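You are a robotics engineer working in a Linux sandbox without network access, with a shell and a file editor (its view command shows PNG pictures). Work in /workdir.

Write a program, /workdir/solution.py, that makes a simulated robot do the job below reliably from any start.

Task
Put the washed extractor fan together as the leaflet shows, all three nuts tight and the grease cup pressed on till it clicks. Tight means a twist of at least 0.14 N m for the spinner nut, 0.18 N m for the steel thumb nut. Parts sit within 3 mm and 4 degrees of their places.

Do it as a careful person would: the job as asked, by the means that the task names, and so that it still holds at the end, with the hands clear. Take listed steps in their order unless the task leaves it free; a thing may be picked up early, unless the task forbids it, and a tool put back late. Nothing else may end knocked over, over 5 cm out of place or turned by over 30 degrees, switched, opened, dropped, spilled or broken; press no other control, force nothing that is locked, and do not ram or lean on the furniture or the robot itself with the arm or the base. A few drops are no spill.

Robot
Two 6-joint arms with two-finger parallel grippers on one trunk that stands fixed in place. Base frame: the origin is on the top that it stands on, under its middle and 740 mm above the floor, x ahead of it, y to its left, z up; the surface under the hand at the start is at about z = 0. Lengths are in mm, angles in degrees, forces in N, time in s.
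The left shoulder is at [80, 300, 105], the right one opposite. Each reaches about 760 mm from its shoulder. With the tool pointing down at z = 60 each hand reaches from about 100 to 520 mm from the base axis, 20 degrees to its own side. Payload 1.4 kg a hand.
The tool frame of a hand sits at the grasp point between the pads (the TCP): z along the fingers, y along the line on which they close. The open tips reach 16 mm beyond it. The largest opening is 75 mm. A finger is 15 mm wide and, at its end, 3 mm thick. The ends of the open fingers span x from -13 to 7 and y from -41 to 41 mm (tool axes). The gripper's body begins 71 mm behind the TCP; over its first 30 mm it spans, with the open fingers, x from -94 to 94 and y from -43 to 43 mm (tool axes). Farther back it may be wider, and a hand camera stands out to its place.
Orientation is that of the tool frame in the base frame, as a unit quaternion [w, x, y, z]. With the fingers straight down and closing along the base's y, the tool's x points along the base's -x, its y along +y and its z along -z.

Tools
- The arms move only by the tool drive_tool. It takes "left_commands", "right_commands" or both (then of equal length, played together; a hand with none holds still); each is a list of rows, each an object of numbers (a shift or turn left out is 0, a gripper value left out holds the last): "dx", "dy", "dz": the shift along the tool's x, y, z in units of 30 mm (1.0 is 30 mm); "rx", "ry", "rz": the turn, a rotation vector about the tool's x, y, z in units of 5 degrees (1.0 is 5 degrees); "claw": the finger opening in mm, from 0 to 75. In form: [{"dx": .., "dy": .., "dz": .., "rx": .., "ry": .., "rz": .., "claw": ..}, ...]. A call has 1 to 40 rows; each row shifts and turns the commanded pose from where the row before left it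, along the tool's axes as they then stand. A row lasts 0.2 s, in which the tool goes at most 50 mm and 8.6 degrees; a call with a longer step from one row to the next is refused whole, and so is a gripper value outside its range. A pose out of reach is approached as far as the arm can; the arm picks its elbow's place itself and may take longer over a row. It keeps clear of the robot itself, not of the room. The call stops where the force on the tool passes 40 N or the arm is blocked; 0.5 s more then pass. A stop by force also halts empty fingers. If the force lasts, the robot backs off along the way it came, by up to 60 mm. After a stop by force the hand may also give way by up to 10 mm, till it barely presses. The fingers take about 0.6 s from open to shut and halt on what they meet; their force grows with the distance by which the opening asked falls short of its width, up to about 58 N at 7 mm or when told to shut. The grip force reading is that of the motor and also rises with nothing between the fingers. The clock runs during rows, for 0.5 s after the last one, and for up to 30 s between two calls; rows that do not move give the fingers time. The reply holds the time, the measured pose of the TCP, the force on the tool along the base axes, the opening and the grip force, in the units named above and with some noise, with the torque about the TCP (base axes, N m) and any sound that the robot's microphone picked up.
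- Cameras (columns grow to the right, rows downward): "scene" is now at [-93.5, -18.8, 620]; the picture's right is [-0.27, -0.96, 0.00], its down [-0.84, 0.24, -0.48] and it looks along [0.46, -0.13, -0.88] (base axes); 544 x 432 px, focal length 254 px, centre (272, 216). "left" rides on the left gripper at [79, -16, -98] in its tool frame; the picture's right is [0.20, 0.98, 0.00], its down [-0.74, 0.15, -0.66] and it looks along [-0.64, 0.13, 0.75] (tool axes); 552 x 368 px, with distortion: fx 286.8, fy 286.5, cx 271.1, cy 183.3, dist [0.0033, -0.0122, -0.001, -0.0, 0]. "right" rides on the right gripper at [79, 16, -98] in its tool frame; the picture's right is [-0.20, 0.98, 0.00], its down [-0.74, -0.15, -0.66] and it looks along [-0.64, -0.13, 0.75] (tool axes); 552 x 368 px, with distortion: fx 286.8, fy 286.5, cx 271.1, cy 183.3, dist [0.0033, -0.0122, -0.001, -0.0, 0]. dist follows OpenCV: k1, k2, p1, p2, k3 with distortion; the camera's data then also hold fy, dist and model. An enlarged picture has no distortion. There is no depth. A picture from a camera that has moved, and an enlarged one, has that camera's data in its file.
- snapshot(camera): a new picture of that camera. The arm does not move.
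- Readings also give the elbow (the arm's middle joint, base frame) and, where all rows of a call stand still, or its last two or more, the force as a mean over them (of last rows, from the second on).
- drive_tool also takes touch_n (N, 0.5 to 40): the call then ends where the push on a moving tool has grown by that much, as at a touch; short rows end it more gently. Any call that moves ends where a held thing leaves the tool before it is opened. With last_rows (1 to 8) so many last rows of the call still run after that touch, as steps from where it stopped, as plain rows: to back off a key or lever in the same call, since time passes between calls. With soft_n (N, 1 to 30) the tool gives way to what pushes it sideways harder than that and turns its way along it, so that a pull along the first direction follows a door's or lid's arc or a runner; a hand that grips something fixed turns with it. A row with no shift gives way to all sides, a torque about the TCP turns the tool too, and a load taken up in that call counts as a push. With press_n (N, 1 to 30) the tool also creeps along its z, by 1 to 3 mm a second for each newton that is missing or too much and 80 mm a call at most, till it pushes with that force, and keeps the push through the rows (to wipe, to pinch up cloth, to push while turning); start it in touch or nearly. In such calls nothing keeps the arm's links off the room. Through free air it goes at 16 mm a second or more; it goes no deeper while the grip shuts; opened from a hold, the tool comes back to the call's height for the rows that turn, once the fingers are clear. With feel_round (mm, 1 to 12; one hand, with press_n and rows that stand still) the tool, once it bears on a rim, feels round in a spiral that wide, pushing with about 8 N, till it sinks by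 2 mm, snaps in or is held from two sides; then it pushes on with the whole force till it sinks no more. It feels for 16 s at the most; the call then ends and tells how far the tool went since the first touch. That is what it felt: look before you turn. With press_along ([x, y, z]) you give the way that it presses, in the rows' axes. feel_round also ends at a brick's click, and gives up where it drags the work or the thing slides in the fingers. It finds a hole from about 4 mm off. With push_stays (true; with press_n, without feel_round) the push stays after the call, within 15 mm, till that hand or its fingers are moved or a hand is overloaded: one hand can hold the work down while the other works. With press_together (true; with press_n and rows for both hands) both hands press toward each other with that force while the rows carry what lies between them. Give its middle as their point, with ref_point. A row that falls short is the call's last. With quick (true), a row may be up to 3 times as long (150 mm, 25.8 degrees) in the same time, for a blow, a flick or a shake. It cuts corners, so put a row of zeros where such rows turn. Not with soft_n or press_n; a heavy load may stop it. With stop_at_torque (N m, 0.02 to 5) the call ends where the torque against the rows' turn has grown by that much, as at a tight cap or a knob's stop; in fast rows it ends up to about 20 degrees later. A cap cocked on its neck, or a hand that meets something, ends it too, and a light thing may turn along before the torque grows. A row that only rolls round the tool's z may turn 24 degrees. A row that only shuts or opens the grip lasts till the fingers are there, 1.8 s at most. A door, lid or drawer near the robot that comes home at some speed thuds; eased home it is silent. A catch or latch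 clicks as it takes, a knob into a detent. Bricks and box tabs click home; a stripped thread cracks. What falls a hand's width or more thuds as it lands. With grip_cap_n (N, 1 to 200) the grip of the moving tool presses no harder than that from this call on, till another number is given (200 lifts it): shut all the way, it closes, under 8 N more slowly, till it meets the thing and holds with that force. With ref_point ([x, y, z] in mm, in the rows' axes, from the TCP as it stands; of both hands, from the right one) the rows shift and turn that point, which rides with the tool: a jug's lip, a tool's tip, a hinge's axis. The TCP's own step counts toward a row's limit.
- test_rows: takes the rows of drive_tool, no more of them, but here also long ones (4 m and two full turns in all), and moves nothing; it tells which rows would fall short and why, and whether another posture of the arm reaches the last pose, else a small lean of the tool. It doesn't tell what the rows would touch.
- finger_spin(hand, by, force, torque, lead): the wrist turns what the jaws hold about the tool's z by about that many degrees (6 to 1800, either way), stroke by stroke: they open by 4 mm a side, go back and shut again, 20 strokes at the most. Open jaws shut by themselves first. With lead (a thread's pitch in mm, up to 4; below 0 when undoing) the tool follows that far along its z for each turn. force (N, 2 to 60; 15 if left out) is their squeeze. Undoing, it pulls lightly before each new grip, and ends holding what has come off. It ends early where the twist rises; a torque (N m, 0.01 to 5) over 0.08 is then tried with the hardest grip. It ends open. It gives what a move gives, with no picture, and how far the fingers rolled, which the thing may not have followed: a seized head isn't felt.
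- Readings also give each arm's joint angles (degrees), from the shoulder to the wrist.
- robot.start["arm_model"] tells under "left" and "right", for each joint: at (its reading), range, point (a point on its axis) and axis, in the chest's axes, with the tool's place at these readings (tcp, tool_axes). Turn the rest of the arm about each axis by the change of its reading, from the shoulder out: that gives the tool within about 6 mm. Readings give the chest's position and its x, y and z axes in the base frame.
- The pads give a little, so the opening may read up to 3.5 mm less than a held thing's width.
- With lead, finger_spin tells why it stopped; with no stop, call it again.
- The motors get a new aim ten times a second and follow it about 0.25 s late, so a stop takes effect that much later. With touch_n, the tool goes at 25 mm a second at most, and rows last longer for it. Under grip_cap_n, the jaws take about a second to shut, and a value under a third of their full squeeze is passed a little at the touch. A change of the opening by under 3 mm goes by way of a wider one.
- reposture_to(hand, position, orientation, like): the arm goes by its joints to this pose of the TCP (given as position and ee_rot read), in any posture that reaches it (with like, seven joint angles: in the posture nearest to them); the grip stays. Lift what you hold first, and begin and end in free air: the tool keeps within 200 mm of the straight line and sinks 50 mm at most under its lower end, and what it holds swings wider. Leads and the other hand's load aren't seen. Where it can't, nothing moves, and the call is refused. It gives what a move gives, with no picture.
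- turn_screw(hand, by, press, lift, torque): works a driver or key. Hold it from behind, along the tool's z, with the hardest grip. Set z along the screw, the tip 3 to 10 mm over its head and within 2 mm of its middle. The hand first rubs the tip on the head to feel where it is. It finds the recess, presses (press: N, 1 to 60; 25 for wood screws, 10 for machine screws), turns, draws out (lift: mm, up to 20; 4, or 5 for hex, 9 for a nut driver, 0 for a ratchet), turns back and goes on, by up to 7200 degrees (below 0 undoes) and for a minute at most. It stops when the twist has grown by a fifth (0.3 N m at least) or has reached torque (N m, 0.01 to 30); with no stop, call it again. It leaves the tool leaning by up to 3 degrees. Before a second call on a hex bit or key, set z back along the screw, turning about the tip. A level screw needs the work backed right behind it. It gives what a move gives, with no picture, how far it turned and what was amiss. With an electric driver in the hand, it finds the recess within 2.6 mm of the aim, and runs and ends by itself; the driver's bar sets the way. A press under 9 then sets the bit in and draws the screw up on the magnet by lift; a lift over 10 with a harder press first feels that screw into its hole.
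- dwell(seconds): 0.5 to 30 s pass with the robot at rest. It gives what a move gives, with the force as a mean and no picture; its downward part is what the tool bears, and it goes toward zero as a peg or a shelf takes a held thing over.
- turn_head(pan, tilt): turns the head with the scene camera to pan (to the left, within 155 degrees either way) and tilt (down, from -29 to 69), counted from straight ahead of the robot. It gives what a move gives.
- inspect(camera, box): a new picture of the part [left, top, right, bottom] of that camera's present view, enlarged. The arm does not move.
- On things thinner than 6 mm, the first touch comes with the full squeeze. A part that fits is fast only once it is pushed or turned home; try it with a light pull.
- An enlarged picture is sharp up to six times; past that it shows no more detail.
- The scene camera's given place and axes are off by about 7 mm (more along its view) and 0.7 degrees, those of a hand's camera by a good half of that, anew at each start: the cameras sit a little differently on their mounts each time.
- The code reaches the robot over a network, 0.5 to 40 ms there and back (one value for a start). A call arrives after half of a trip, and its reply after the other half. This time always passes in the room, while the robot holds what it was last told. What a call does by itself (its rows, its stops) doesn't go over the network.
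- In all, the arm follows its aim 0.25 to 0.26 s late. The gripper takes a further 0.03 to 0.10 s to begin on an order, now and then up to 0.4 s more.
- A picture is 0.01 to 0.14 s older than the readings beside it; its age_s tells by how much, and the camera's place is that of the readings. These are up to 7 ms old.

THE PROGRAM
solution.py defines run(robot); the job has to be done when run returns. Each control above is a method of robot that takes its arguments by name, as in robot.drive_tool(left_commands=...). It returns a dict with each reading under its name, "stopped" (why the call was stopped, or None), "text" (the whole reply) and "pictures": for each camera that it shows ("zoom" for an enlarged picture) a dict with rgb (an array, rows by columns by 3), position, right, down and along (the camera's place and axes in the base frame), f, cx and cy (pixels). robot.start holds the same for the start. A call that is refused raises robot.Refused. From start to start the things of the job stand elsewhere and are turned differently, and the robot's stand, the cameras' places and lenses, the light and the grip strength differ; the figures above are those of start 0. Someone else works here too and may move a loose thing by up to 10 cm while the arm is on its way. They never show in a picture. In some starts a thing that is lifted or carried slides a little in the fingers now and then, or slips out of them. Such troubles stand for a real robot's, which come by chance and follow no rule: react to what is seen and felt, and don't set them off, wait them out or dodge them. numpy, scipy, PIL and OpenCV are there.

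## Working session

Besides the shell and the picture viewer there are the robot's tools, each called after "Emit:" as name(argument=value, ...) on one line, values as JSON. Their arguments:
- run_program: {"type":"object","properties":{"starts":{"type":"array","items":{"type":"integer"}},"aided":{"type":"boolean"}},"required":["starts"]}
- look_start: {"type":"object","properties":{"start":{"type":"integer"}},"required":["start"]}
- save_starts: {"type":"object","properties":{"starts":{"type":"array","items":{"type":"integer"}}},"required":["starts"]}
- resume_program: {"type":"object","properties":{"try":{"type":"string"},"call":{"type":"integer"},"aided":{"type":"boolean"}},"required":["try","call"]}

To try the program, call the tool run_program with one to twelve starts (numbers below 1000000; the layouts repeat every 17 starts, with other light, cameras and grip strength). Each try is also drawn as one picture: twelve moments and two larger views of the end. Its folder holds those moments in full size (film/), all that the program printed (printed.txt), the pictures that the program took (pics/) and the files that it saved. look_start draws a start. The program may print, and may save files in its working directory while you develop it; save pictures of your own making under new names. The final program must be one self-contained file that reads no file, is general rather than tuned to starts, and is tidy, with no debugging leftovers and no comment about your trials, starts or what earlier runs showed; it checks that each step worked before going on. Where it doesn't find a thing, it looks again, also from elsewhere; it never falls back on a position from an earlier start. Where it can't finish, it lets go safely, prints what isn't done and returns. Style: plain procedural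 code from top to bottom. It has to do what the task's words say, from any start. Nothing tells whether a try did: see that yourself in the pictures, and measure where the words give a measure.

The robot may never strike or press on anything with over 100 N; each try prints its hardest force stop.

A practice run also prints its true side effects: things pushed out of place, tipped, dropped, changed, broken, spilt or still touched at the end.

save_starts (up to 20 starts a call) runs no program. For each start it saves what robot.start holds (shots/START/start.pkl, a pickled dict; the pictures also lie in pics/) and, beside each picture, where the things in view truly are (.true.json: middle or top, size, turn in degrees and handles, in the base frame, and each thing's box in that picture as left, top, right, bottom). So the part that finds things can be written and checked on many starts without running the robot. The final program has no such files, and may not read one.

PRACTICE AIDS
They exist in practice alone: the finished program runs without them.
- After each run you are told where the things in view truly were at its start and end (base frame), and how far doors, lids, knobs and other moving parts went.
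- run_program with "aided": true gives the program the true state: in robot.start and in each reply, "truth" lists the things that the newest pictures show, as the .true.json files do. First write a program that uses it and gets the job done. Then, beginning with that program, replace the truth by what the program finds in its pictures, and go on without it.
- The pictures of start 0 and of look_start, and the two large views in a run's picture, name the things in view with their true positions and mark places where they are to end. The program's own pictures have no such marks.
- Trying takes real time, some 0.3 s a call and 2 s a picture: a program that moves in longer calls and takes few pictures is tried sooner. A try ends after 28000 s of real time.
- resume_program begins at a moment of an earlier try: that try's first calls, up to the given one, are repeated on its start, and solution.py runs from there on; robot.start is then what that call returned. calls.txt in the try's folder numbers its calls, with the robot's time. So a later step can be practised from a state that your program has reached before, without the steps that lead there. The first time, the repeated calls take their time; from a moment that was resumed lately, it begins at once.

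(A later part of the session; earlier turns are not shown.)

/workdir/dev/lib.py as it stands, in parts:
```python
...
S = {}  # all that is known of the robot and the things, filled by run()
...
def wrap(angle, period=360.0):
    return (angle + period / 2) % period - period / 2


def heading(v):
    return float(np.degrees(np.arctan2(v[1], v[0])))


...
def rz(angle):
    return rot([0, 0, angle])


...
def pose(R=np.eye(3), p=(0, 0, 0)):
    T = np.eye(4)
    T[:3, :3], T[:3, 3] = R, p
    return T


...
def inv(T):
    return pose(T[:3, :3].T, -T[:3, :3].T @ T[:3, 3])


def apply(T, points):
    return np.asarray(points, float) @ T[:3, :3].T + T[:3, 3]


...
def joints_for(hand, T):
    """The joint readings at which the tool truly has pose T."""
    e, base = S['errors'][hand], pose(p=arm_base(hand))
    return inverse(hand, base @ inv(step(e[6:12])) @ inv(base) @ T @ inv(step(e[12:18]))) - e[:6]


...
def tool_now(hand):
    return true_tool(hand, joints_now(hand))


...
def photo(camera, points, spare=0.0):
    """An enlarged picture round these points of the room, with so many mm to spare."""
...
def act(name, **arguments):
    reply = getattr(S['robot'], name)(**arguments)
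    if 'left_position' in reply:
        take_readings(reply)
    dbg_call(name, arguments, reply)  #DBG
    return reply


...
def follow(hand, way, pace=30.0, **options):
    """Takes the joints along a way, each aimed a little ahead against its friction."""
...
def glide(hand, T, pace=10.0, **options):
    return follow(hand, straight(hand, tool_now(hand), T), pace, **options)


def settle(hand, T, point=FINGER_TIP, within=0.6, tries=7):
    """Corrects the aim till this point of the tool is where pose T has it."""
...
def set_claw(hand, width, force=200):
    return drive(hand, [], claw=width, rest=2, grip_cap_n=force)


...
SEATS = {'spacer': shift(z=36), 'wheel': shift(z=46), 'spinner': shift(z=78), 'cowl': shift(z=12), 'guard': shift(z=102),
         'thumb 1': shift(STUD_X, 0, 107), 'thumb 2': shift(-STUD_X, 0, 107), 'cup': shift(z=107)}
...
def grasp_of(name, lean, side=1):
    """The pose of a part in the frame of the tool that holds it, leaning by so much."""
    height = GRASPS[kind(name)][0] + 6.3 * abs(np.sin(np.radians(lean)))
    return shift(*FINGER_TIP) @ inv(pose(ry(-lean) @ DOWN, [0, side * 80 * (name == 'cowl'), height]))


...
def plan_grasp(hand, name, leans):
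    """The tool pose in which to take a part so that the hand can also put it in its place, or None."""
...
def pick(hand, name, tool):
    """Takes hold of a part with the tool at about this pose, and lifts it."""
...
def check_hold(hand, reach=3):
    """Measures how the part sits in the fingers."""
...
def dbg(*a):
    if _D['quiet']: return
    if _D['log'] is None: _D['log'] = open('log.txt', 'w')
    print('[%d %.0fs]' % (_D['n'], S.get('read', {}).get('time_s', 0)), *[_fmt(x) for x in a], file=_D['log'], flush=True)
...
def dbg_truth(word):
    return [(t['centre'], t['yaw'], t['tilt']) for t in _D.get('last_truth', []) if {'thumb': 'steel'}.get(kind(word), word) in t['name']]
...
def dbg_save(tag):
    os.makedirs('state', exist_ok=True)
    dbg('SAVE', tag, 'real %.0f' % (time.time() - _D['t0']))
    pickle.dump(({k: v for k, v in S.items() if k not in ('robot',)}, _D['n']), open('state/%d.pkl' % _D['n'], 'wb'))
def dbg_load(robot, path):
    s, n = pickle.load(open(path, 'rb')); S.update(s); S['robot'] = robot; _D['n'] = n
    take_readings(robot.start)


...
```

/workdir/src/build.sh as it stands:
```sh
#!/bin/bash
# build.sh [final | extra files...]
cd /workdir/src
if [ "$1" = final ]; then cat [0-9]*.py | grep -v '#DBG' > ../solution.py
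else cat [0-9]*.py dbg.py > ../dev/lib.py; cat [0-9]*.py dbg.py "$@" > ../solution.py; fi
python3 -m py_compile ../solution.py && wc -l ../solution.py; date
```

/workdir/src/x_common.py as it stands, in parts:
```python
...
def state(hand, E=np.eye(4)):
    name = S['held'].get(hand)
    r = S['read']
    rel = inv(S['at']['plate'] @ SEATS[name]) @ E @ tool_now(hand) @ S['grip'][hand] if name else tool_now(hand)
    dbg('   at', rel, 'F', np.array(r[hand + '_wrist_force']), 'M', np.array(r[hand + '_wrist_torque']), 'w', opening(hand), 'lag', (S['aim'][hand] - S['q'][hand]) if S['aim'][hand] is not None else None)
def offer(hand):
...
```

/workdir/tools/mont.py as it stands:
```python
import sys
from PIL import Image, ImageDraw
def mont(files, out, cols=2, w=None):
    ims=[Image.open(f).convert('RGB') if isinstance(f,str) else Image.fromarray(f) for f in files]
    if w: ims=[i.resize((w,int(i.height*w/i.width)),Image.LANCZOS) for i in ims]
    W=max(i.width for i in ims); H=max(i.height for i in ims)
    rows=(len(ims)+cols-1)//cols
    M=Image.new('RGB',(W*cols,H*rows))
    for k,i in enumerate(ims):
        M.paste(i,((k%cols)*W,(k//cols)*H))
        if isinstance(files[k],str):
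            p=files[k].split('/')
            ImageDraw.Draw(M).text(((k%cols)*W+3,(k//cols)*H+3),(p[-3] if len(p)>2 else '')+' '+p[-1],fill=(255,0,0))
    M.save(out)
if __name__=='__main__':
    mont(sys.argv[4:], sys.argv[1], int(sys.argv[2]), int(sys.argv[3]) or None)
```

Emit:
run_program(starts=[0], aided=true)

```text
start 0: the program ran to its end; ended at 125 s after 129 calls; force stops 0; side effects: none; picture: runs/011_start0/film.png
truly, at the start (base frame, mm): fan motor plate middle [253.0, -139.0, 68.0], turned 16.0 degrees; shaft spacer middle [96.0, -488.0, 5.0], turned 136.0 degrees; fan wheel middle [180.0, 127.0, 24.0], turned 88.0 degrees; fan cowl middle [434.0, 204.0, 53.0], turned -112.0 degrees; wire guard middle [348.0, -438.0, 18.0], turned -90.0 degrees; spinner nut middle [176.0, -495.0, 18.0], turned 157.0 degrees; steel thumb nut middle [10.0, -494.0, 8.0], turned 10.0 degrees; steel thumb nut middle [230.0, -523.0, 16.0], turned 17.0 degrees; grease cup middle [250.0, 250.0, 24.0], turned -53.0 degrees; fan leaflet middle [573.0, -193.0, 133.0], turned -88.0 degrees; blue prep board middle [288.0, -138.0, 4.0], turned -90.0 degrees
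truly, at the end (base frame, mm): fan motor plate middle [253.0, -139.0, 68.0], turned 16.0 degrees; shaft spacer middle [253.0, -139.0, 49.0], turned -134.0 degrees; fan wheel middle [256.0, -136.0, 70.0], turned 45.0 degrees; fan cowl middle [434.0, 204.0, 53.0], turned -112.0 degrees; wire guard middle [348.0, -438.0, 18.0], turned -90.0 degrees; steel thumb nut middle [10.0, -494.0, 8.0], turned 10.0 degrees; grease cup middle [250.0, 250.0, 24.0], turned -53.0 degrees; blue prep board middle [288.0, -138.0, 4.0], turned -90.0 degrees; fan leaflet middle [573.0, -193.0, 133.0], turned -88.0 degrees
```

```bash
cd /workdir; d=$(ls -d runs/* | tail -1); cut -c1-260 $d/log.txt; ls $d/dbg
```

```text
[19 13s] level [-0.22  2.13 11.63  0.44 -0.06  0.02 -0.16 -1.23 -0.    0.   -0.    0.23 -1.44  0.24  1.82 -0.24 -0.08 -0.21] ((0.96 0.90) (0.93 1.00) (0.91 1.00))
[19 13s] P[ 251.55 -139.17    9.82] z[-0.002, 0.004, 1.0] h15.8 P[ 287.84 -139.23   -0.  ] z[-0.0, -0.0, 1.0] h0.2
[56 48s] mount right [ 1.74 -1.77  1.87  0.4  -0.31  0.08] ((0.99 0.86) (0.96 1.00) (1.00 0.86) (0.96 0.99) (0.93 0.86) (0.99 1.00))
[56 48s]   sight [ 33.66  11.36  80.48  83.91   6.41 -88.5 ] [-0.67 -2.05 -3.03  0.66  2.14 -1.61] ((0.91 0.86))
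[56 48s]   sight [ 18.23 -19.4  116.88  71.89  13.4  -72.4 ] [ 2.   -2.62 -5.2   0.92  2.13 -2.04] ((0.84 0.78))
[56 48s]   sight [ 66.27  -7.89  92.6   80.19  -8.2  -34.7 ] [ 3.48 -1.57 -4.91  1.01  0.99 -0.39] ((0.92 0.73))
[56 48s]   sight [ 42.25 -15.73 110.99  70.22  -9.29  22.9 ] [ 0.91  4.22 -1.83  2.98  1.29 -1.42] ((0.84 0.70))
[56 48s]   sight [40.55 -9.22 98.79 83.71 14.71 33.8 ] [ 3.43 -5.56 -2.1   0.86  0.47 -3.14] ((0.87 0.58))
[56 48s]   sight [ 0.13 -6.42 99.59 83.91 13.79 55.1 ] [-0.5   5.57 -2.33  1.92  2.84 -2.74] ((0.90 0.82))
[56 48s]   sight [ 73.16 -17.69 104.    82.29 -21.5   69.2 ] [ 3.21 -3.28 -7.38  2.19  1.13 -1.91] ((0.83 0.60))
[56 48s]   sight [ 53.11   0.99  91.29  83.5  -10.62  71.  ] [-1.68 -0.98 -4.62  1.97  1.53 -2.9 ] ((0.88 0.73))
[56 48s]   sight [ 18.9  -23.52 102.29  80.41  -7.63  78.2 ] [ 0.17  5.15 -4.1   2.6   1.97 -2.11] ((0.90 0.74))
[56 48s]   sight [ -0.76 -40.21 118.17  73.08   6.4   86.4 ] [ 0.66  8.59 -4.74  3.1   2.29 -1.82] ((0.88 0.88))
[56 48s] arm right [ 0.53  0.16 -0.14 -2.13 -0.52  1.66 -9.45 -0.46 -0.81 -0.54 -0.57  0.   -0.31 -0.   -4.12  0.01 -0.24 -0.03] [0.52 0.56 0.57 0.63 0.82 0.62 0.46 0.29 0.71 0.44]
[56 48s] SAVE calibrated real 57
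[56 48s] plan P[  93.29 -486.17   18.76] z[0.144, -0.097, -0.985] h146.0 [-74.21 -11.83 140.34  46.76   6.35  37.64]
[58 55s] sight spacer P[  96.83 -491.35    3.61] z[0.02, -0.006, 1.0] h136.0 [ 2.84  0.13  3.61  0.52 -1.06 -0.  ] (0.99 1.00) (((96.00 -488.00 5.00) 136.00 0))
[60 56s] sight spacer P[  95.8  -490.72    5.05] z[0.003, 0.012, 1.0] h136.0 [ 1.19  0.01  1.42  0.08  1.41 -0.  ] (0.99 1.00) (((96.00 -488.00 5.00) 136.00 0))
[65 60s] grasp spacer [ 0.69 -0.42 -0.1 ] (-0.60 1.10 -1.10)
[66 61s] shut 22.40 58.00 (((96.00 -488.00 5.00) 136.00 0))
[68 63s] hold spacer [-0.17  0.05 -0.34  0.05 -0.7  -0.05] ((0.99 0.69))
[68 63s] SAVE picked real 71
[70 69s]    at P[-0.24  0.38 63.61] z[0.005, -0.001, 1.0] h-150.3 F [0.9 0.6 0.3] M [ 0.   -0.02  0.01] w 22.40 lag [-0.11  0.26  0.34 -0.17  0.09 -0.04]
[70 69s]    at P[-0.24  0.38 63.61] z[0.005, -0.001, 1.0] h-150.3 F [0.9 0.6 0.3] M [ 0.   -0.02  0.01] w 22.40 lag [-0.11  0.26  0.34 -0.17  0.09 -0.04]
[73 69s] offer spacer [ 0.01 -0.09  0.22  0.1  -0.09 -0.12  0.08 -0.09  0.07 -0.16  0.33  0.12 -0.18 -0.09  0.17 -0.04 -0.02 -0.  ] ((0.89 0.68) (0.74 0.27) (0.88 0.65) (0.82 0.55) (0.00 0.00) (0.90 0.53))
[73 69s]    at P[ 0.05  0.23 63.13] z[0.009, 0.001, 1.0] h-150.2 F [0.9 0.6 0.3] M [ 0.   -0.02  0.01] w 22.40 lag [-0.11  0.26  0.34 -0.17  0.09 -0.04]
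[73 69s] truth (((252.00 -139.00 113.00) -134.00 1)) (((253.00 -139.00 68.00) 16.00 0))
[74 70s]    at P[-0.43 -0.84 56.85] z[0.003, 0.004, 1.0] h-150.1 F [0.1 0.5 0. ] M [-0.04  0.03  0.  ] w 22.40 lag [ 0.06 -0.53  0.05 -0.01 -0.19  0.36]
[77 73s]    at P[-0.22 -0.4  57.81] z[-0.0, 0.003, 1.0] h-150.0 F [-0.5 -0.3 -0.8] M [-0.05 -0.01  0.01] w 22.40 lag [-0.25 -0.64 -0.56 -0.09 -0.07  0.51]
[80 73s] offer spacer [ 0.2   0.49  0.76 -0.    0.1  -0.08 -0.04 -0.    0.02  0.01  0.15 -0.   -0.05  0.07  0.14 -0.02  0.   -0.  ] ((0.91 0.67) (0.79 0.25) (0.82 0.65) (0.83 0.55) (0.00 0.00) (0.90 0.51))
[80 73s]    at P[-0.68 -0.12 57.08] z[0.005, 0.005, 1.0] h-150.0 F [-0.5 -0.3 -0.8] M [-0.05 -0.01  0.01] w 22.40 lag [-0.25 -0.64 -0.56 -0.09 -0.07  0.51]
[80 73s] truth (((252.00 -140.00 107.00) -134.00 0)) (((253.00 -139.00 68.00) 16.00 0))
[84 76s]    at P[-0.12  0.04 55.02] z[-0.001, -0.0, 1.0] h-149.9 F [1.  0.  1.3] M [ 0.   -0.01 -0.02] w 22.40 lag [-0.47 -0.68  0.34 -0.16  0.23  0.43]
[85 77s]    at P[ 0.61  0.65 51.92] z[-0.005, -0.003, 1.0] h-150.1 F [-0.2 -0.7  1. ] M [0.01 0.02 0.  ] w 22.40 lag [ 0.    0.02  0.76 -0.4   0.19  0.27]
[86 78s]    at P[ 0.58  0.27 43.49] z[-0.001, 0.0, 1.0] h-150.1 F [ 0.7  0.5 -0.1] M [ 0.01  0.05 -0.01] w 22.40 lag [-0.18  0.35  0.46 -0.12  0.19  0.43]
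[87 80s]    at P[-0.5   0.24 26.27] z[-0.0, -0.001, 1.0] h-150.2 F [0.5 0.3 0.4] M [-0.03  0.02  0.02] w 22.40 lag [-0.21  0.55  0.22 -0.08  0.31  0.51]
[88 82s]    at P[0.52 0.37 3.76] z[-0.001, -0.002, 1.0] h-150.2 F [-0.7 -0.5  0.5] M [-0.02  0.04  0.  ] w 22.40 lag [-0.25  0.41  0.46 -0.11  0.09  0.46]
[89 84s]    at P[ 0.26 -0.07 -0.22] z[0.003, 0.002, 1.0] h-150.2 F [0.3 0.2 0.2] M [-0.03 -0.01  0.03] w 22.40 lag [-0.19  0.2   0.55 -0.27  0.03  0.45]
[92 88s] truth (((253.00 -139.00 49.00) -134.00 0)) (((253.00 -139.00 68.00) 16.00 0))
[92 88s] SAVE put real 99
[92 88s] plan P[179.32 123.8   45.76] z[0.036, 0.17, -0.985] h-102.0 [72.42 40.74 66.43 64.87  2.08  3.18]
[94 91s] sight wheel P[177.19 122.86  10.25] z[-0.001, -0.006, 1.0] h87.8 [-1.54  0.38  2.25 -0.03 -0.34 -0.19] (0.92 0.88) (((180.00 127.00 24.00) 88.00 0))
[96 93s] sight wheel P[175.22 123.18  11.  ] z[0.004, -0.006, 1.0] h88.1 [-0.59  0.03  0.75  0.25 -0.01  0.32] (0.92 0.94) (((180.00 127.00 24.00) 88.00 0))
[98 95s] grasp wheel [ 0.37 -0.67  0.57] (0.20 1.80 0.00)
[99 96s] shut 38.80 57.60 (((180.00 127.00 24.00) 88.00 0))
[101 98s] hold wheel [ 0.24 -0.07 -0.23  0.04 -0.42  0.18] ((0.91 0.74))
[101 98s] SAVE picked real 108
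[103 103s]    at P[-1.01  1.86 52.51] z[0.017, 0.006, 1.0] h30.3 F [ 0.9  1.1 -0.3] M [-0.03  0.03 -0.02] w 38.80 lag [-0.47 -1.44  0.83 -0.68  0.31  0.38]
[104 104s]    at P[-0.11 -0.17 53.49] z[-0.002, -0.002, 1.0] h29.7 F [ 0.7  0.3 -1.4] M [-0.02  0.02 -0.04] w 38.80 lag [-0.34 -1.14  0.46 -0.36  0.27  0.54]
[107 104s] offer wheel [ 0.57 -0.01 -0.3  -0.09 -0.22 -0.22 -0.01  0.08 -0.15  0.22  0.   -0.13  0.04  0.22  0.07  0.04  0.    0.07] ((0.92 0.73) (0.63 0.05) (0.00 0.00) (0.93 0.72) (0.88 0.05) (0.00 0.00) (0.93 0.45) (0.97 0.21) (0.00 0.00))
[107 104s]    at P[-0.61 -0.49 53.79] z[-0.007, 0.0, 1.0] h30.0 F [ 0.7  0.3 -1.4] M [-0.02  0.02 -0.04] w 38.80 lag [-0.34 -1.14  0.46 -0.36  0.27  0.54]
[107 104s] truth (((256.00 -137.00 124.00) 45.00 0)) (((253.00 -139.00 68.00) 16.00 0))
[108 105s]    at P[-1.04  0.32 46.09] z[0.01, 0.002, 1.0] h30.2 F [-1.3 -0.2 -0.4] M [-0.01  0.   -0.01] w 38.80 lag [-0.17  0.1   0.14 -0.14  0.24  0.24]
[111 108s]    at P[-0.24  0.51 48.12] z[-0.002, -0.002, 1.0] h29.9 F [ 0.3  0.6 -0.5] M [-0.04  0.    0.03] w 38.80 lag [-0.19 -0.83 -0.56 -0.03  0.19  0.45]
[114 108s] offer wheel [ 0.57 -0.06 -0.18 -0.04 -0.15 -0.27 -0.02 -0.03  0.1   0.   -0.05  0.02 -0.    0.07  0.06  0.03 -0.    0.02] ((0.92 0.73) (0.68 0.05) (0.00 0.00) (0.92 0.71) (0.84 0.05) (0.00 0.00) (0.87 0.45) (0.98 0.18) (0.00 0.00))
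[114 108s]    at P[-0.17  0.37 47.84] z[-0.002, -0.0, 1.0] h29.9 F [ 0.3  0.6 -0.5] M [-0.04  0.    0.03] w 38.80 lag [-0.19 -0.83 -0.56 -0.03  0.19  0.45]
[114 108s] truth (((257.00 -136.00 118.00) 45.00 0)) (((253.00 -139.00 68.00) 16.00 0))
[121 113s]    at P[-0.3  -0.18 46.97] z[-0.005, -0.003, 1.0] h30.0 F [ 1.1  0.7 -1.5] M [ 0.03 -0.02 -0.03] w 38.80 lag [-0.29 -0.92 -0.65  0.22  0.16  0.14]
[122 115s]    at P[-0.39 -0.14 37.32] z[0.007, 0.002, 1.0] h29.8 F [ 0.3  0.7 -1. ] M [ 0.    0.02 -0.01] w 38.80 lag [ 0.08  0.13  0.17 -0.06  0.03  0.03]
[123 116s]    at P[-0.3  -0.5  32.43] z[0.005, 0.003, 1.0] h29.8 F [ 0.7  1.7 -0.5] M [-0.02  0.02 -0.05] w 38.80 lag [-0.09 -0.73  0.37 -0.27  0.01  0.42]
[124 117s]    at P[-0.5  -0.1  20.25] z[0.004, 0.003, 1.0] h29.9 F [ 1.1 -0.4 -1.4] M [-0.02  0.01  0.02] w 38.80 lag [-0.01 -0.67  0.27 -0.16  0.35  0.4 ]
[125 120s]    at P[-0.23  0.1   3.52] z[-0.0, -0.001, 1.0] h30.1 F [ 0.5  0.4 -1.6] M [-0.01  0.01  0.  ] w 38.80 lag [-0.13  0.    0.31 -0.15  0.32  0.26]
[126 120s]    at P[-0.53 -0.27 -0.19] z[0.004, 0.002, 1.0] h29.9 F [-1.6 -0.7  1.7] M [ 0.01  0.   -0.02] w 38.80 lag [ 0.04  0.28  0.48 -0.38  0.21  0.17]
[129 125s] truth (((256.00 -136.00 70.00) 45.00 0)) (((253.00 -139.00 68.00) 16.00 0))
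[129 125s] SAVE put real 133
0019_1_level.jpg
0056_2_mount.jpg
0058_3_sightspacer.jpg
0060_4_sightspacer.jpg
0068_5_holdspacer.jpg
0073_6_offerspacer.jpg
0080_7_offerspacer.jpg
0094_8_sightwheel.jpg
0096_9_sightwheel.jpg
0101_10_holdwheel.jpg
0107_11_offerwheel.jpg
0114_12_offerwheel.jpg
```

```bash
cd /workdir; d=$(ls -d runs/* | tail -1); python3 tools/mont.py /tmp/a.png 1 1648 $d/dbg/0080* $d/dbg/0114*
```

```text
(no output)
```

View /tmp/a.png

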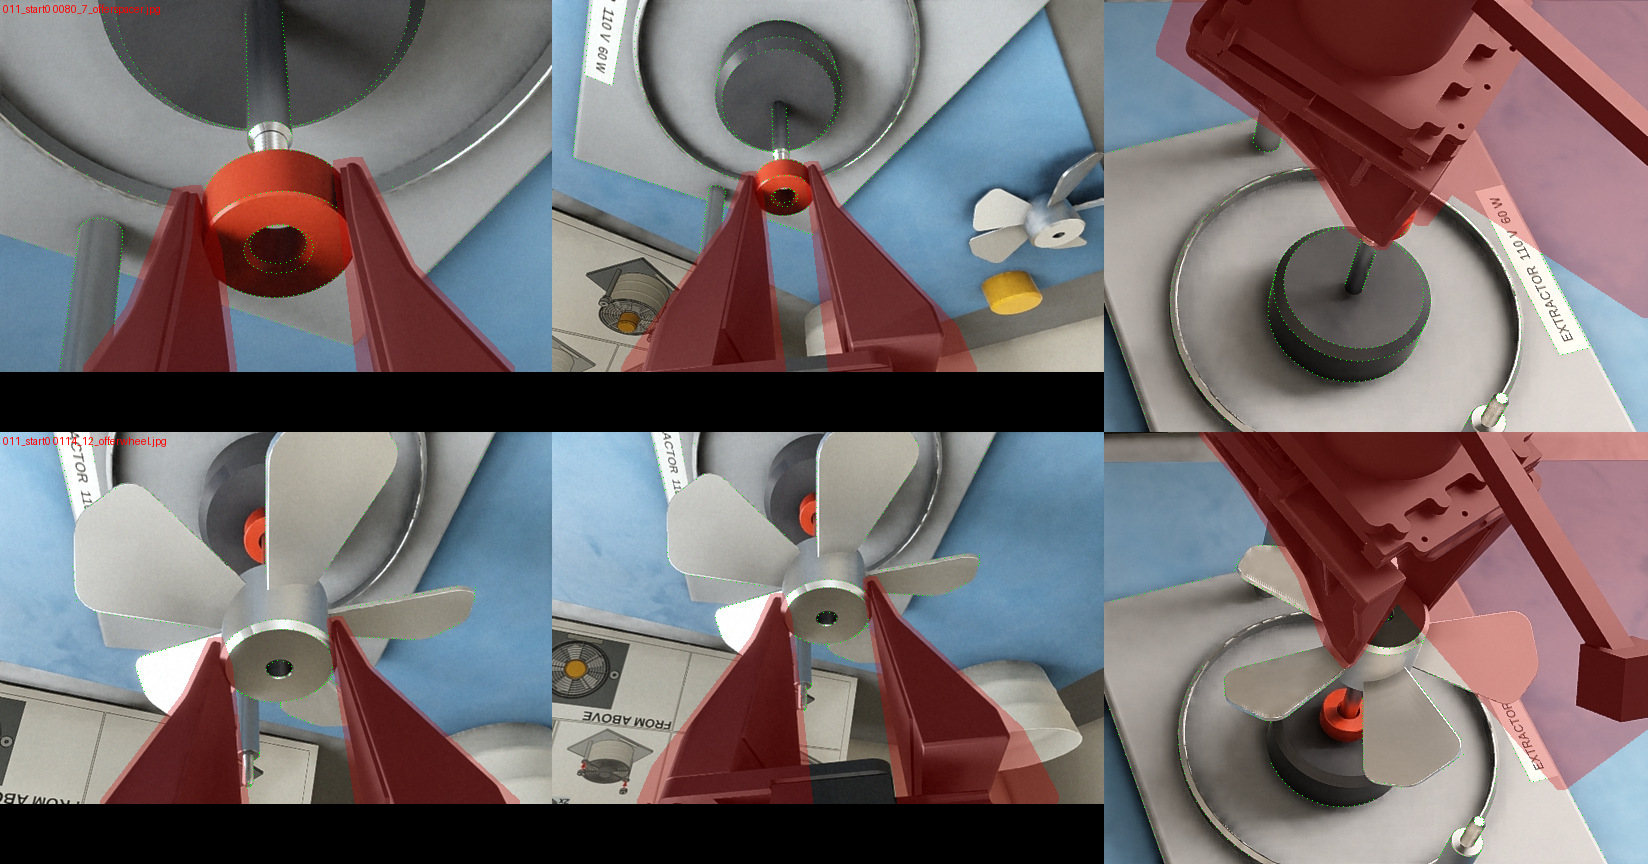

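```bash
cd /workdir/src && cat > x_t2.py <<'E'
def run(robot):
    dbg_load(robot, '/workdir/runs/011_start0/state/129.pkl')
    hand = 'right'
    name = 'spinner'
    T = plan_grasp(hand, name, (0,))
    dbg('plan', T, joints_for(hand, T))
    pick(hand, name, T); check_hold(hand)
    L = S['at']['leaflet']
    for k, (x, y) in enumerate(((150, 220), (50, 140), (150, 140))):
        cv2.imwrite('leaf%d.png' % k, photo('scene', apply(L, [x, y, 0]), 70)['rgb'][..., ::-1])
    dbg_save('picked')
    over, E = offer(hand)
    settle(hand, over(13.5), S['grip'][hand][:3, 3], 0.4); state(hand, E)
    dbg_save('over')
    for rise in (11, 9, 7, 5, 3):
        glide(hand, over(rise), 3, rest=3); state(hand, E); dbg(S['read'].get(hand + '_mean force'))
        act('snapshot', camera=hand); dbg('truth', dbg_truth(name), dbg_truth('plate'))
        dbg_save('down')
E
./build.sh x_common.py x_t2.py
```

```text
1152 ../solution.py
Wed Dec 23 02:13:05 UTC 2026
```

Emit:
resume_program(try="011_start0", call=129, aided=true)

```text
start 0: the program ran to its end; ended at 156 s after 39 calls; force stops 0; side effects: hf spinner is still touched; picture: runs/012_start0/film.png
truly, at the start (base frame, mm): fan motor plate middle [253.0, -139.0, 68.0], turned 16.0 degrees; shaft spacer middle [96.0, -488.0, 5.0], turned 136.0 degrees; fan wheel middle [180.0, 127.0, 24.0], turned 88.0 degrees; fan cowl middle [434.0, 204.0, 53.0], turned -112.0 degrees; wire guard middle [348.0, -438.0, 18.0], turned -90.0 degrees; spinner nut middle [176.0, -495.0, 18.0], turned 157.0 degrees; steel thumb nut middle [10.0, -494.0, 8.0], turned 10.0 degrees; steel thumb nut middle [230.0, -523.0, 16.0], turned 17.0 degrees; grease cup middle [250.0, 250.0, 24.0], turned -53.0 degrees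; fan leaflet middle [573.0, -193.0, 133.0], turned -88.0 degrees; blue prep board middle [288.0, -138.0, 4.0], turned -90.0 degrees
truly, at the end (base frame, mm): fan motor plate middle [253.0, -139.0, 68.0], turned 16.0 degrees; fan wheel middle [256.0, -136.0, 70.0], turned 45.0 degrees; fan cowl middle [434.0, 204.0, 53.0], turned -112.0 degrees; wire guard middle [348.0, -438.0, 18.0], turned -90.0 degrees; spinner nut middle [253.0, -139.0, 103.0], turned -114.0 degrees; steel thumb nut middle [10.0, -494.0, 8.0], turned 10.0 degrees; grease cup middle [250.0, 250.0, 24.0], turned -53.0 degrees; blue prep board middle [288.0, -138.0, 4.0], turned -90.0 degrees; fan leaflet middle [573.0, -193.0, 133.0], turned -88.0 degrees
```

```bash
cd /workdir; d=$(ls -d runs/* | tail -1); echo $d; cut -c1-230 $d/log.txt; ls $d/dbg;  python3 tools/mont.py /tmp/a.png 3 544 $d/leaf*
```

```text
runs/012_start0
[129 125s] plan P[ 175.7 -494.6   27. ] z[0.0, 0.0, -1.0] h127.0 [-56.94   6.52 122.35  54.25   0.34   1.73]
[131 128s] sight spinner P[ 177.96 -497.27    9.17] z[-0.006, -0.018, 1.0] h157.0 [ 0.83 -1.1   1.17 -1.06 -0.09  0.01] (0.55 1.00) (((176.00 -495.00 18.00) 157.00 0))
[134 130s] sight spinner P[ 175.92 -495.61   15.06] z[-0.002, 0.015, 1.0] h157.0 [ 2.17 -0.95  5.88  1.81  0.54 -0.01] (0.94 1.00) (((176.00 -495.00 18.00) 157.00 0))
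[136 132s] grasp spinner [ 0.19 -0.07 -0.49] (0.60 -2.20 1.40)
[137 134s] shut 28.40 57.60 (((176.00 -495.00 18.00) 157.00 0))
[139 136s] hold spinner [ 0.01  0.32 -0.02  0.15  0.04 -0.04] ((0.97 0.69))
[142 136s] SAVE picked real 94
[144 141s]    at P[ 0.52 -0.15 23.16] z[0.002, 0.001, 1.0] h-130.1 F [1.1 0.3 0.7] M [0.03 0.01 0.02] w 28.40 lag [ 0.1   0.26  0.71 -0.43 -0.32 -0.25]
[145 142s]    at P[ 0.31 -0.02 22.66] z[0.002, 0.001, 1.0] h-130.1 F [ 0.5  0.1 -0.1] M [0.01 0.   0.04] w 28.40 lag [ 0.14 -0.48  1.01 -0.69 -0.3  -0.2 ]
[148 142s] offer spinner [ 0.09  0.07  0.31 -0.2  -0.18 -0.08 -0.4   0.06  0.77 -0.45  0.13 -0.   -0.28 -0.13  0.04 -0.06 -0.02 -0.09] ((0.88 0.71) (1.00 0.03) (0.00 0.00) (0.90 0.64) (0.81 0.65) (0.97 0.16) (0.00 0.00) (0.75 0.62
[148 142s]    at P[ 0.87  0.36 21.54] z[0.006, -0.011, 1.0] h-129.9 F [ 0.5  0.1 -0.1] M [0.01 0.   0.04] w 28.40 lag [ 0.14 -0.48  1.01 -0.69 -0.3  -0.2 ]
[148 142s] truth (((254.00 -138.00 117.00) -114.00 0)) (((253.00 -139.00 68.00) 16.00 0))
[149 144s]    at P[ 0.39  0.25 17.36] z[0.003, -0.002, 1.0] h-130.2 F [-1.   0.1  0. ] M [-0.02  0.05  0.05] w 28.40 lag [ 0.17 -0.69  0.79 -0.51 -0.53 -0.2 ]
[152 146s]    at P[ 0.15  0.57 16.13] z[-0.002, -0.001, 1.0] h-129.9 F [ 0.   0.3 -0.9] M [0.01 0.   0.  ] w 28.40 lag [-0.1  -0.56 -0.48  0.25 -0.21  0.29]
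[155 146s] offer spinner [ 0.28  0.33  0.55 -0.15 -0.1  -0.03 -0.06 -0.01  0.12 -0.14  0.21  0.    0.01 -0.    0.04 -0.02 -0.01  0.  ] ((0.90 0.70) (1.00 0.02) (0.00 0.00) (0.91 0.56) (0.81 0.66) (1.00 0.16) (0.00 0.00) (0.89 0.56
[155 146s]    at P[-0.12  0.7  15.72] z[0.003, -0.001, 1.0] h-129.9 F [ 0.   0.3 -0.9] M [0.01 0.   0.  ] w 28.40 lag [-0.1  -0.56 -0.48  0.25 -0.21  0.29]
[155 146s] truth (((253.00 -138.00 111.00) -114.00 1)) (((253.00 -139.00 68.00) 16.00 0))
[158 148s]    at P[ 0.19 -0.16 13.21] z[-0.003, 0.002, 1.0] h-129.9 F [1.1 1.2 0.2] M [-0.01  0.03  0.01] w 28.40 lag [-0.24 -0.73  0.43 -0.2  -0.26  0.4 ]
[158 148s] SAVE over real 110
[159 150s]    at P[ 0.17  0.49 11.72] z[-0.001, -0.0, 1.0] h-130.0 F [0.3 0.2 0.7] M [-0.04  0.02  0.  ] w 28.40 lag [-0.26 -0.1   0.64 -0.38  0.36  0.4 ]
[159 150s] (-0.26 -0.01 0.20)
[160 150s] truth (((254.00 -138.00 108.00) -114.00 1)) (((253.00 -139.00 68.00) 16.00 0))
[160 150s] SAVE down real 112
[161 151s]    at P[-0.12  0.35  9.63] z[-0.001, -0.0, 1.0] h-130.0 F [0.9 0.  0.9] M [-0.06  0.04 -0.01] w 28.40 lag [-0.25  0.04  0.56 -0.38  0.36  0.39]
[161 151s] (0.40 0.21 0.47)
[162 151s] truth (((253.00 -139.00 106.00) -114.00 1)) (((253.00 -139.00 68.00) 16.00 0))
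[162 151s] SAVE down real 114
[163 153s]    at P[-0.52  0.38  6.64] z[0.001, -0.002, 1.0] h-129.8 F [ 0.1 -0.4  2.1] M [ 0.    0.02 -0.04] w 28.40 lag [-0.17  0.4   0.32 -0.2   0.25  0.19]
[163 153s] (0.14 -0.14 1.46)
[164 153s] truth (((253.00 -139.00 103.00) -114.00 0)) (((253.00 -139.00 68.00) 16.00 0))
[164 153s] SAVE down real 116
[165 154s]    at P[-0.37  0.2   6.58] z[0.0, -0.0, 1.0] h-129.9 F [-0.4 -0.5  2.8] M [ 0.02  0.06 -0.02] w 28.40 lag [-0.16  0.54  0.74 -0.63 -0.17 -0.23]
[165 154s] (-0.04 -0.06 2.87)
[166 154s] truth (((253.00 -139.00 103.00) -114.00 0)) (((253.00 -139.00 68.00) 16.00 0))
[166 154s] SAVE down real 118
[167 156s]    at P[-0.16  0.27  6.48] z[-0.001, -0.0, 1.0] h-129.9 F [0.3 0.3 4.4] M [-0.04  0.02  0.01] w 28.40 lag [-0.16  0.57  1.14 -1.01 -0.21 -0.26]
[167 156s] (0.49 0.67 4.38)
[168 156s] truth (((253.00 -139.00 103.00) -114.00 0)) (((253.00 -139.00 68.00) 16.00 0))
[168 156s] SAVE down real 120
0131_1_sightspinner.jpg
0134_2_sightspinner.jpg
0139_3_holdspinner.jpg
0148_4_offerspinner.jpg
0155_5_offerspinner.jpg
```

View /tmp/a.png

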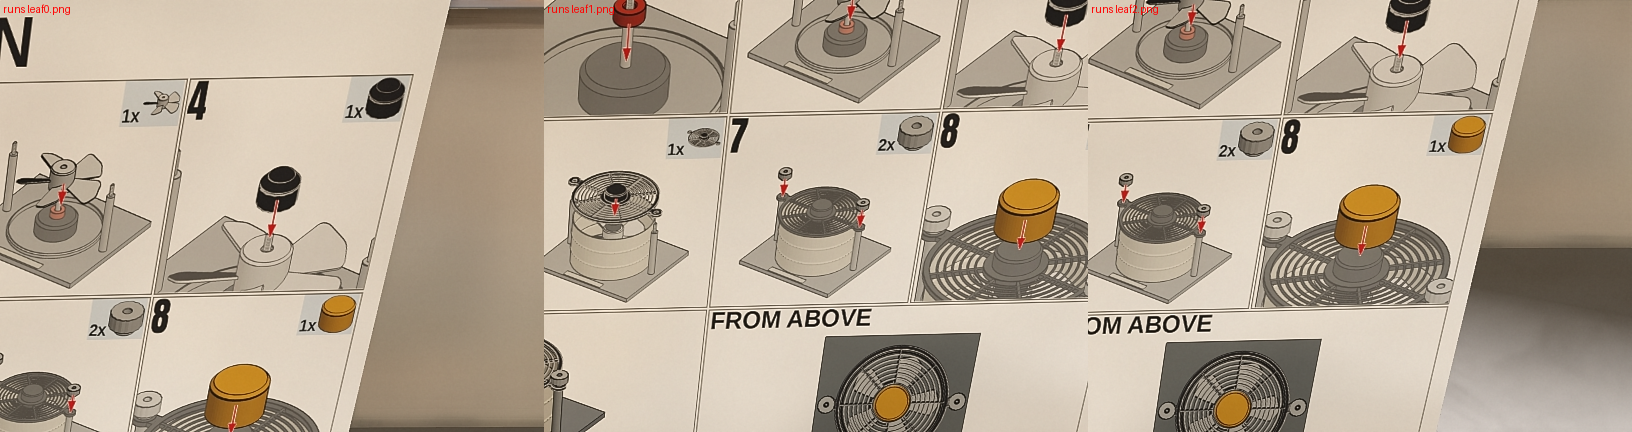

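```bash
cd /workdir/src && cat > x_t3.py <<'E'
def run(robot):
    dbg_load(robot, '/workdir/runs/012_start0/state/168.pkl')
    hand = 'right'
    name = 'spinner'
    E = S['E']
    for k in range(8):
        r = act('finger_spin', hand=hand, by=(90, 270, 720, 720, 720, 720, 720, 720)[k], force=20, torque=0.2, lead=1.25)
        state(hand, E); dbg(S['q'][hand])
        act('snapshot', camera=hand); dbg('truth', dbg_truth(name), dbg_truth('wheel'), dbg_truth('plate'))
        dbg_save('spun')
        if 'twist' in r['text'] and k > 1: break
E
./build.sh x_common.py x_t3.py
```

```text
1145 ../solution.py
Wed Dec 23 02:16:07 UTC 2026
```

Emit:
resume_program(try="012_start0", call=168, aided=true)

```text
start 0: the program ran to its end; ended at 399 s after 12 calls; force stops 0; side effects: none; picture: runs/013_start0/film.png
truly, at the start (base frame, mm): fan motor plate middle [253.0, -139.0, 68.0], turned 16.0 degrees; shaft spacer middle [96.0, -488.0, 5.0], turned 136.0 degrees; fan wheel middle [180.0, 127.0, 24.0], turned 88.0 degrees; fan cowl middle [434.0, 204.0, 53.0], turned -112.0 degrees; wire guard middle [348.0, -438.0, 18.0], turned -90.0 degrees; spinner nut middle [176.0, -495.0, 18.0], turned 157.0 degrees; steel thumb nut middle [10.0, -494.0, 8.0], turned 10.0 degrees; steel thumb nut middle [230.0, -523.0, 16.0], turned 17.0 degrees; grease cup middle [250.0, 250.0, 24.0], turned -53.0 degrees; fan leaflet middle [573.0, -193.0, 133.0], turned -88.0 degrees; blue prep board middle [288.0, -138.0, 4.0], turned -90.0 degrees
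truly, at the end (base frame, mm): fan motor plate middle [253.0, -139.0, 68.0], turned 16.0 degrees; fan wheel middle [254.0, -134.0, 70.0], turned 85.0 degrees; fan cowl middle [434.0, 204.0, 53.0], turned -112.0 degrees; wire guard middle [348.0, -438.0, 18.0], turned -90.0 degrees; spinner nut middle [253.0, -139.0, 97.0], turned -104.0 degrees; steel thumb nut middle [10.0, -494.0, 8.0], turned 10.0 degrees; grease cup middle [250.0, 250.0, 24.0], turned -53.0 degrees; blue prep board middle [288.0, -138.0, 4.0], turned -90.0 degrees; fan leaflet middle [573.0, -193.0, 133.0], turned -88.0 degrees
```

```bash
cd /workdir; d=$(ls -d runs/* | tail -1); echo $d; cut -c1-430 $d/log.txt; tail -3 runs/012_start0/calls.txt
```

```text
runs/013_start0
[169 163s]    ! finger_spin None (fingers rolled: 90.0 strokes: 2)
[169 163s]    at P[-0.76  0.09  3.01] z[-0.005, 0.006, 1.0] h140.3 F [0.8 0.4 0.8] M [0.01 0.01 0.02] w 44.80 lag [ 8.75  9.28 -8.61 -0.38 -0.   80.64]
[169 163s] [ 28.67  -2.6  110.97  74.18   0.18 -85.  ]
[170 163s] truth (((253.00 -139.00 102.00) 157.00 0)) (((256.00 -136.00 70.00) 45.00 0)) (((253.00 -139.00 68.00) 16.00 0))
[170 163s] SAVE spun real 67
[171 192s]    ! finger_spin None (fingers rolled: 270.0 strokes: 3)
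[171 192s]    at P[ 0.12 -1.31  1.01] z[-0.003, 0.002, 1.0] h-128.6 F [-0.9 -0.5 -0.6] M [-0.01 -0.01  0.03] w 44.80 lag [-0.39  0.64 -0.16  0.31 -0.03 -1.56]
[171 192s] [ 37.81   6.04 102.53  73.49   0.21  -2.8 ]
[172 192s] truth (((253.00 -139.00 102.00) -110.00 0)) (((256.00 -136.00 70.00) 45.00 0)) (((253.00 -139.00 68.00) 16.00 0))
[172 192s] SAVE spun real 108
[173 255s]    ! finger_spin None (fingers rolled: 720.0 strokes: 6)
[173 255s]    at P[ 0.82 -0.85 -3.62] z[0.009, -0.0, 1.0] h-125.3 F [-0.7  0.5  0.3] M [-0.01  0.    0.  ] w 66.40 lag [-0.67 -0.19 -0.39  0.8  -0.41 -4.66]
[173 255s] [ 38.09   6.87 102.76  73.     0.6    0.3 ]
[174 255s] truth (((253.00 -139.00 100.00) -102.00 0)) (((253.00 -144.00 70.00) -88.00 0)) (((253.00 -139.00 68.00) 16.00 0))
[174 255s] SAVE spun real 186
[175 258s]    ! finger_spin the grip shut on nothing (fingers rolled: 0.0 strokes: 0 stopped: the grip shut on nothing)
[175 258s]    at P[-1.67 -0.47 -3.59] z[0.027, 0.002, 1.0] h-125.8 F [-0.2  0.   0.6] M [-0.01 -0.04  0.01] w 28.80 lag [-0.47 -0.73  0.04 -0.11 -0.71 -4.16]
[175 258s] [ 37.89   7.41 102.33  73.91   0.89  -0.2 ]
[176 258s] truth (((253.00 -139.00 100.00) -102.00 0)) (((253.00 -144.00 70.00) -89.00 0)) (((253.00 -139.00 68.00) 16.00 0))
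[176 258s] SAVE spun real 190
[177 320s]    ! finger_spin None (fingers rolled: 640.0 strokes: 5)
[177 320s]    at P[-1.4  -3.23 -3.45] z[0.013, 0.006, 1.0] h139.9 F [0.1 1.1 0.5] M [0.01 0.02 0.01] w 74.80 lag [ 9.6   8.51 -9.42  0.17 -0.23 80.23]
[177 320s] [ 27.82  -1.83 111.79  73.63   0.42 -84.6 ]
[178 320s] truth (((253.00 -139.00 98.00) -15.00 0)) (((249.00 -137.00 70.00) 153.00 0)) (((253.00 -139.00 68.00) 16.00 0))
[178 320s] SAVE spun real 286
[179 398s]    ! finger_spin the twist at the wrist rose to the torque asked for (fingers rolled: 445.0 strokes: 5 stopped: the twist at the wrist rose to the torque asked for)
[179 398s]    at P[ 0.55 -0.39 -3.89] z[0.008, -0.007, 1.0] h-80.3 F [-0.2 -0.1  0.2] M [ 0.01  0.03 -0.01] w 74.40 lag [ -6.35   2.81  -3.6    1.49  -1.   -43.96]
[179 398s] [ 43.78   3.87 105.97  72.31   1.18  39.6 ]
[180 398s] truth (((253.00 -139.00 97.00) -104.00 0)) (((254.00 -134.00 70.00) 85.00 0)) (((253.00 -139.00 68.00) 16.00 0))
[180 398s] SAVE spun real 380
166 154.3 s snapshot
167 155.7 s drive_tool
168 155.7 s snapshot
```

```bash
cd /workdir/src && cat > x_t3.py <<'E'
def run(robot):
    dbg_load(robot, '/workdir/runs/013_start0/state/178.pkl')
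    hand = 'right'
    name = 'spinner'
    E = S['E']; S['aim'][hand] = None
    grip = grasp_of(name, 0); S['grip'][hand] = grip
    at = lambda rise, turn: inv(E) @ S['at']['plate'] @ SEATS[name] @ pose(rz(turn), [0, 0, rise]) @ inv(grip)
    a0 = min(range(0, 360, 5), key=lambda a: abs(joints_for(hand, at(0, a))[5]))
    arc = lambda rise, a, b: [joints_for(hand, at(rise, t)) for t in np.linspace(a, b, int(abs(b - a) / 6.5) + 2)[1:]]
    def tr():
        act('snapshot', camera=hand); dbg('truth', dbg_truth(name), dbg_truth('wheel'), dbg_truth('plate'))
    now = a0 + wrap(heading((inv(S['at']['plate']) @ tool_now(hand) @ grip)[:3, 0]) - a0)
    dbg(a0, now)
    for k in range(4):
        follow(hand, arc(1.5, now, a0 + 100), claw=40); state(hand, E)
        set_claw(hand, 0, 10); state(hand, E); dbg(S['read'][hand + '_grasp_force'])
        ok = follow(hand, arc(1.5, a0 + 100, a0 - 100), rest=3, stop_at_torque=0.1); state(hand, E); tr()
        now = a0 + wrap(heading((inv(S['at']['plate']) @ tool_now(hand) @ grip)[:3, 0]) - a0)
        set_claw(hand, 40)
        if not ok: break
    dbg_save('seated')
    dbg(S['read']['text'])
    follow(hand, arc(1, now, a0 + 40), claw=40); state(hand, E)
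    set_claw(hand, 0); state(hand, E)
    a = a0 + 40
    for k in range(30):
        follow(hand, arc(1, a, a - 2), rest=3); a -= 2; state(hand, E)
        if k % 5 == 4: tr()
        if abs(S['read'][hand + '_wrist_torque'][2]) > 1.2: break
E
./build.sh x_common.py x_t3.py
```

```text
1163 ../solution.py
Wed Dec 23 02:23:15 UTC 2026
```

Emit:
resume_program(try="013_start0", call=178, aided=true)

```text
start 0: the program ran to its end; ended at 419 s after 55 calls; force stops 0; side effects: hf spinner is still touched; picture: runs/014_start0/film.png
truly, at the start (base frame, mm): fan motor plate middle [253.0, -139.0, 68.0], turned 16.0 degrees; shaft spacer middle [96.0, -488.0, 5.0], turned 136.0 degrees; fan wheel middle [180.0, 127.0, 24.0], turned 88.0 degrees; fan cowl middle [434.0, 204.0, 53.0], turned -112.0 degrees; wire guard middle [348.0, -438.0, 18.0], turned -90.0 degrees; spinner nut middle [176.0, -495.0, 18.0], turned 157.0 degrees; steel thumb nut middle [10.0, -494.0, 8.0], turned 10.0 degrees; steel thumb nut middle [230.0, -523.0, 16.0], turned 17.0 degrees; grease cup middle [250.0, 250.0, 24.0], turned -53.0 degrees; fan leaflet middle [573.0, -193.0, 133.0], turned -88.0 degrees; blue prep board middle [288.0, -138.0, 4.0], turned -90.0 degrees
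truly, at the end (base frame, mm): fan motor plate middle [253.0, -139.0, 68.0], turned 16.0 degrees; fan wheel middle [249.0, -136.0, 70.0], turned 153.0 degrees; fan cowl middle [434.0, 204.0, 53.0], turned -112.0 degrees; wire guard middle [348.0, -438.0, 18.0], turned -90.0 degrees; spinner nut middle [253.0, -139.0, 97.0], turned -114.0 degrees; steel thumb nut middle [10.0, -494.0, 8.0], turned 10.0 degrees; grease cup middle [250.0, 250.0, 24.0], turned -53.0 degrees; blue prep board middle [288.0, -138.0, 4.0], turned -90.0 degrees; fan leaflet middle [573.0, -193.0, 133.0], turned -88.0 degrees
```

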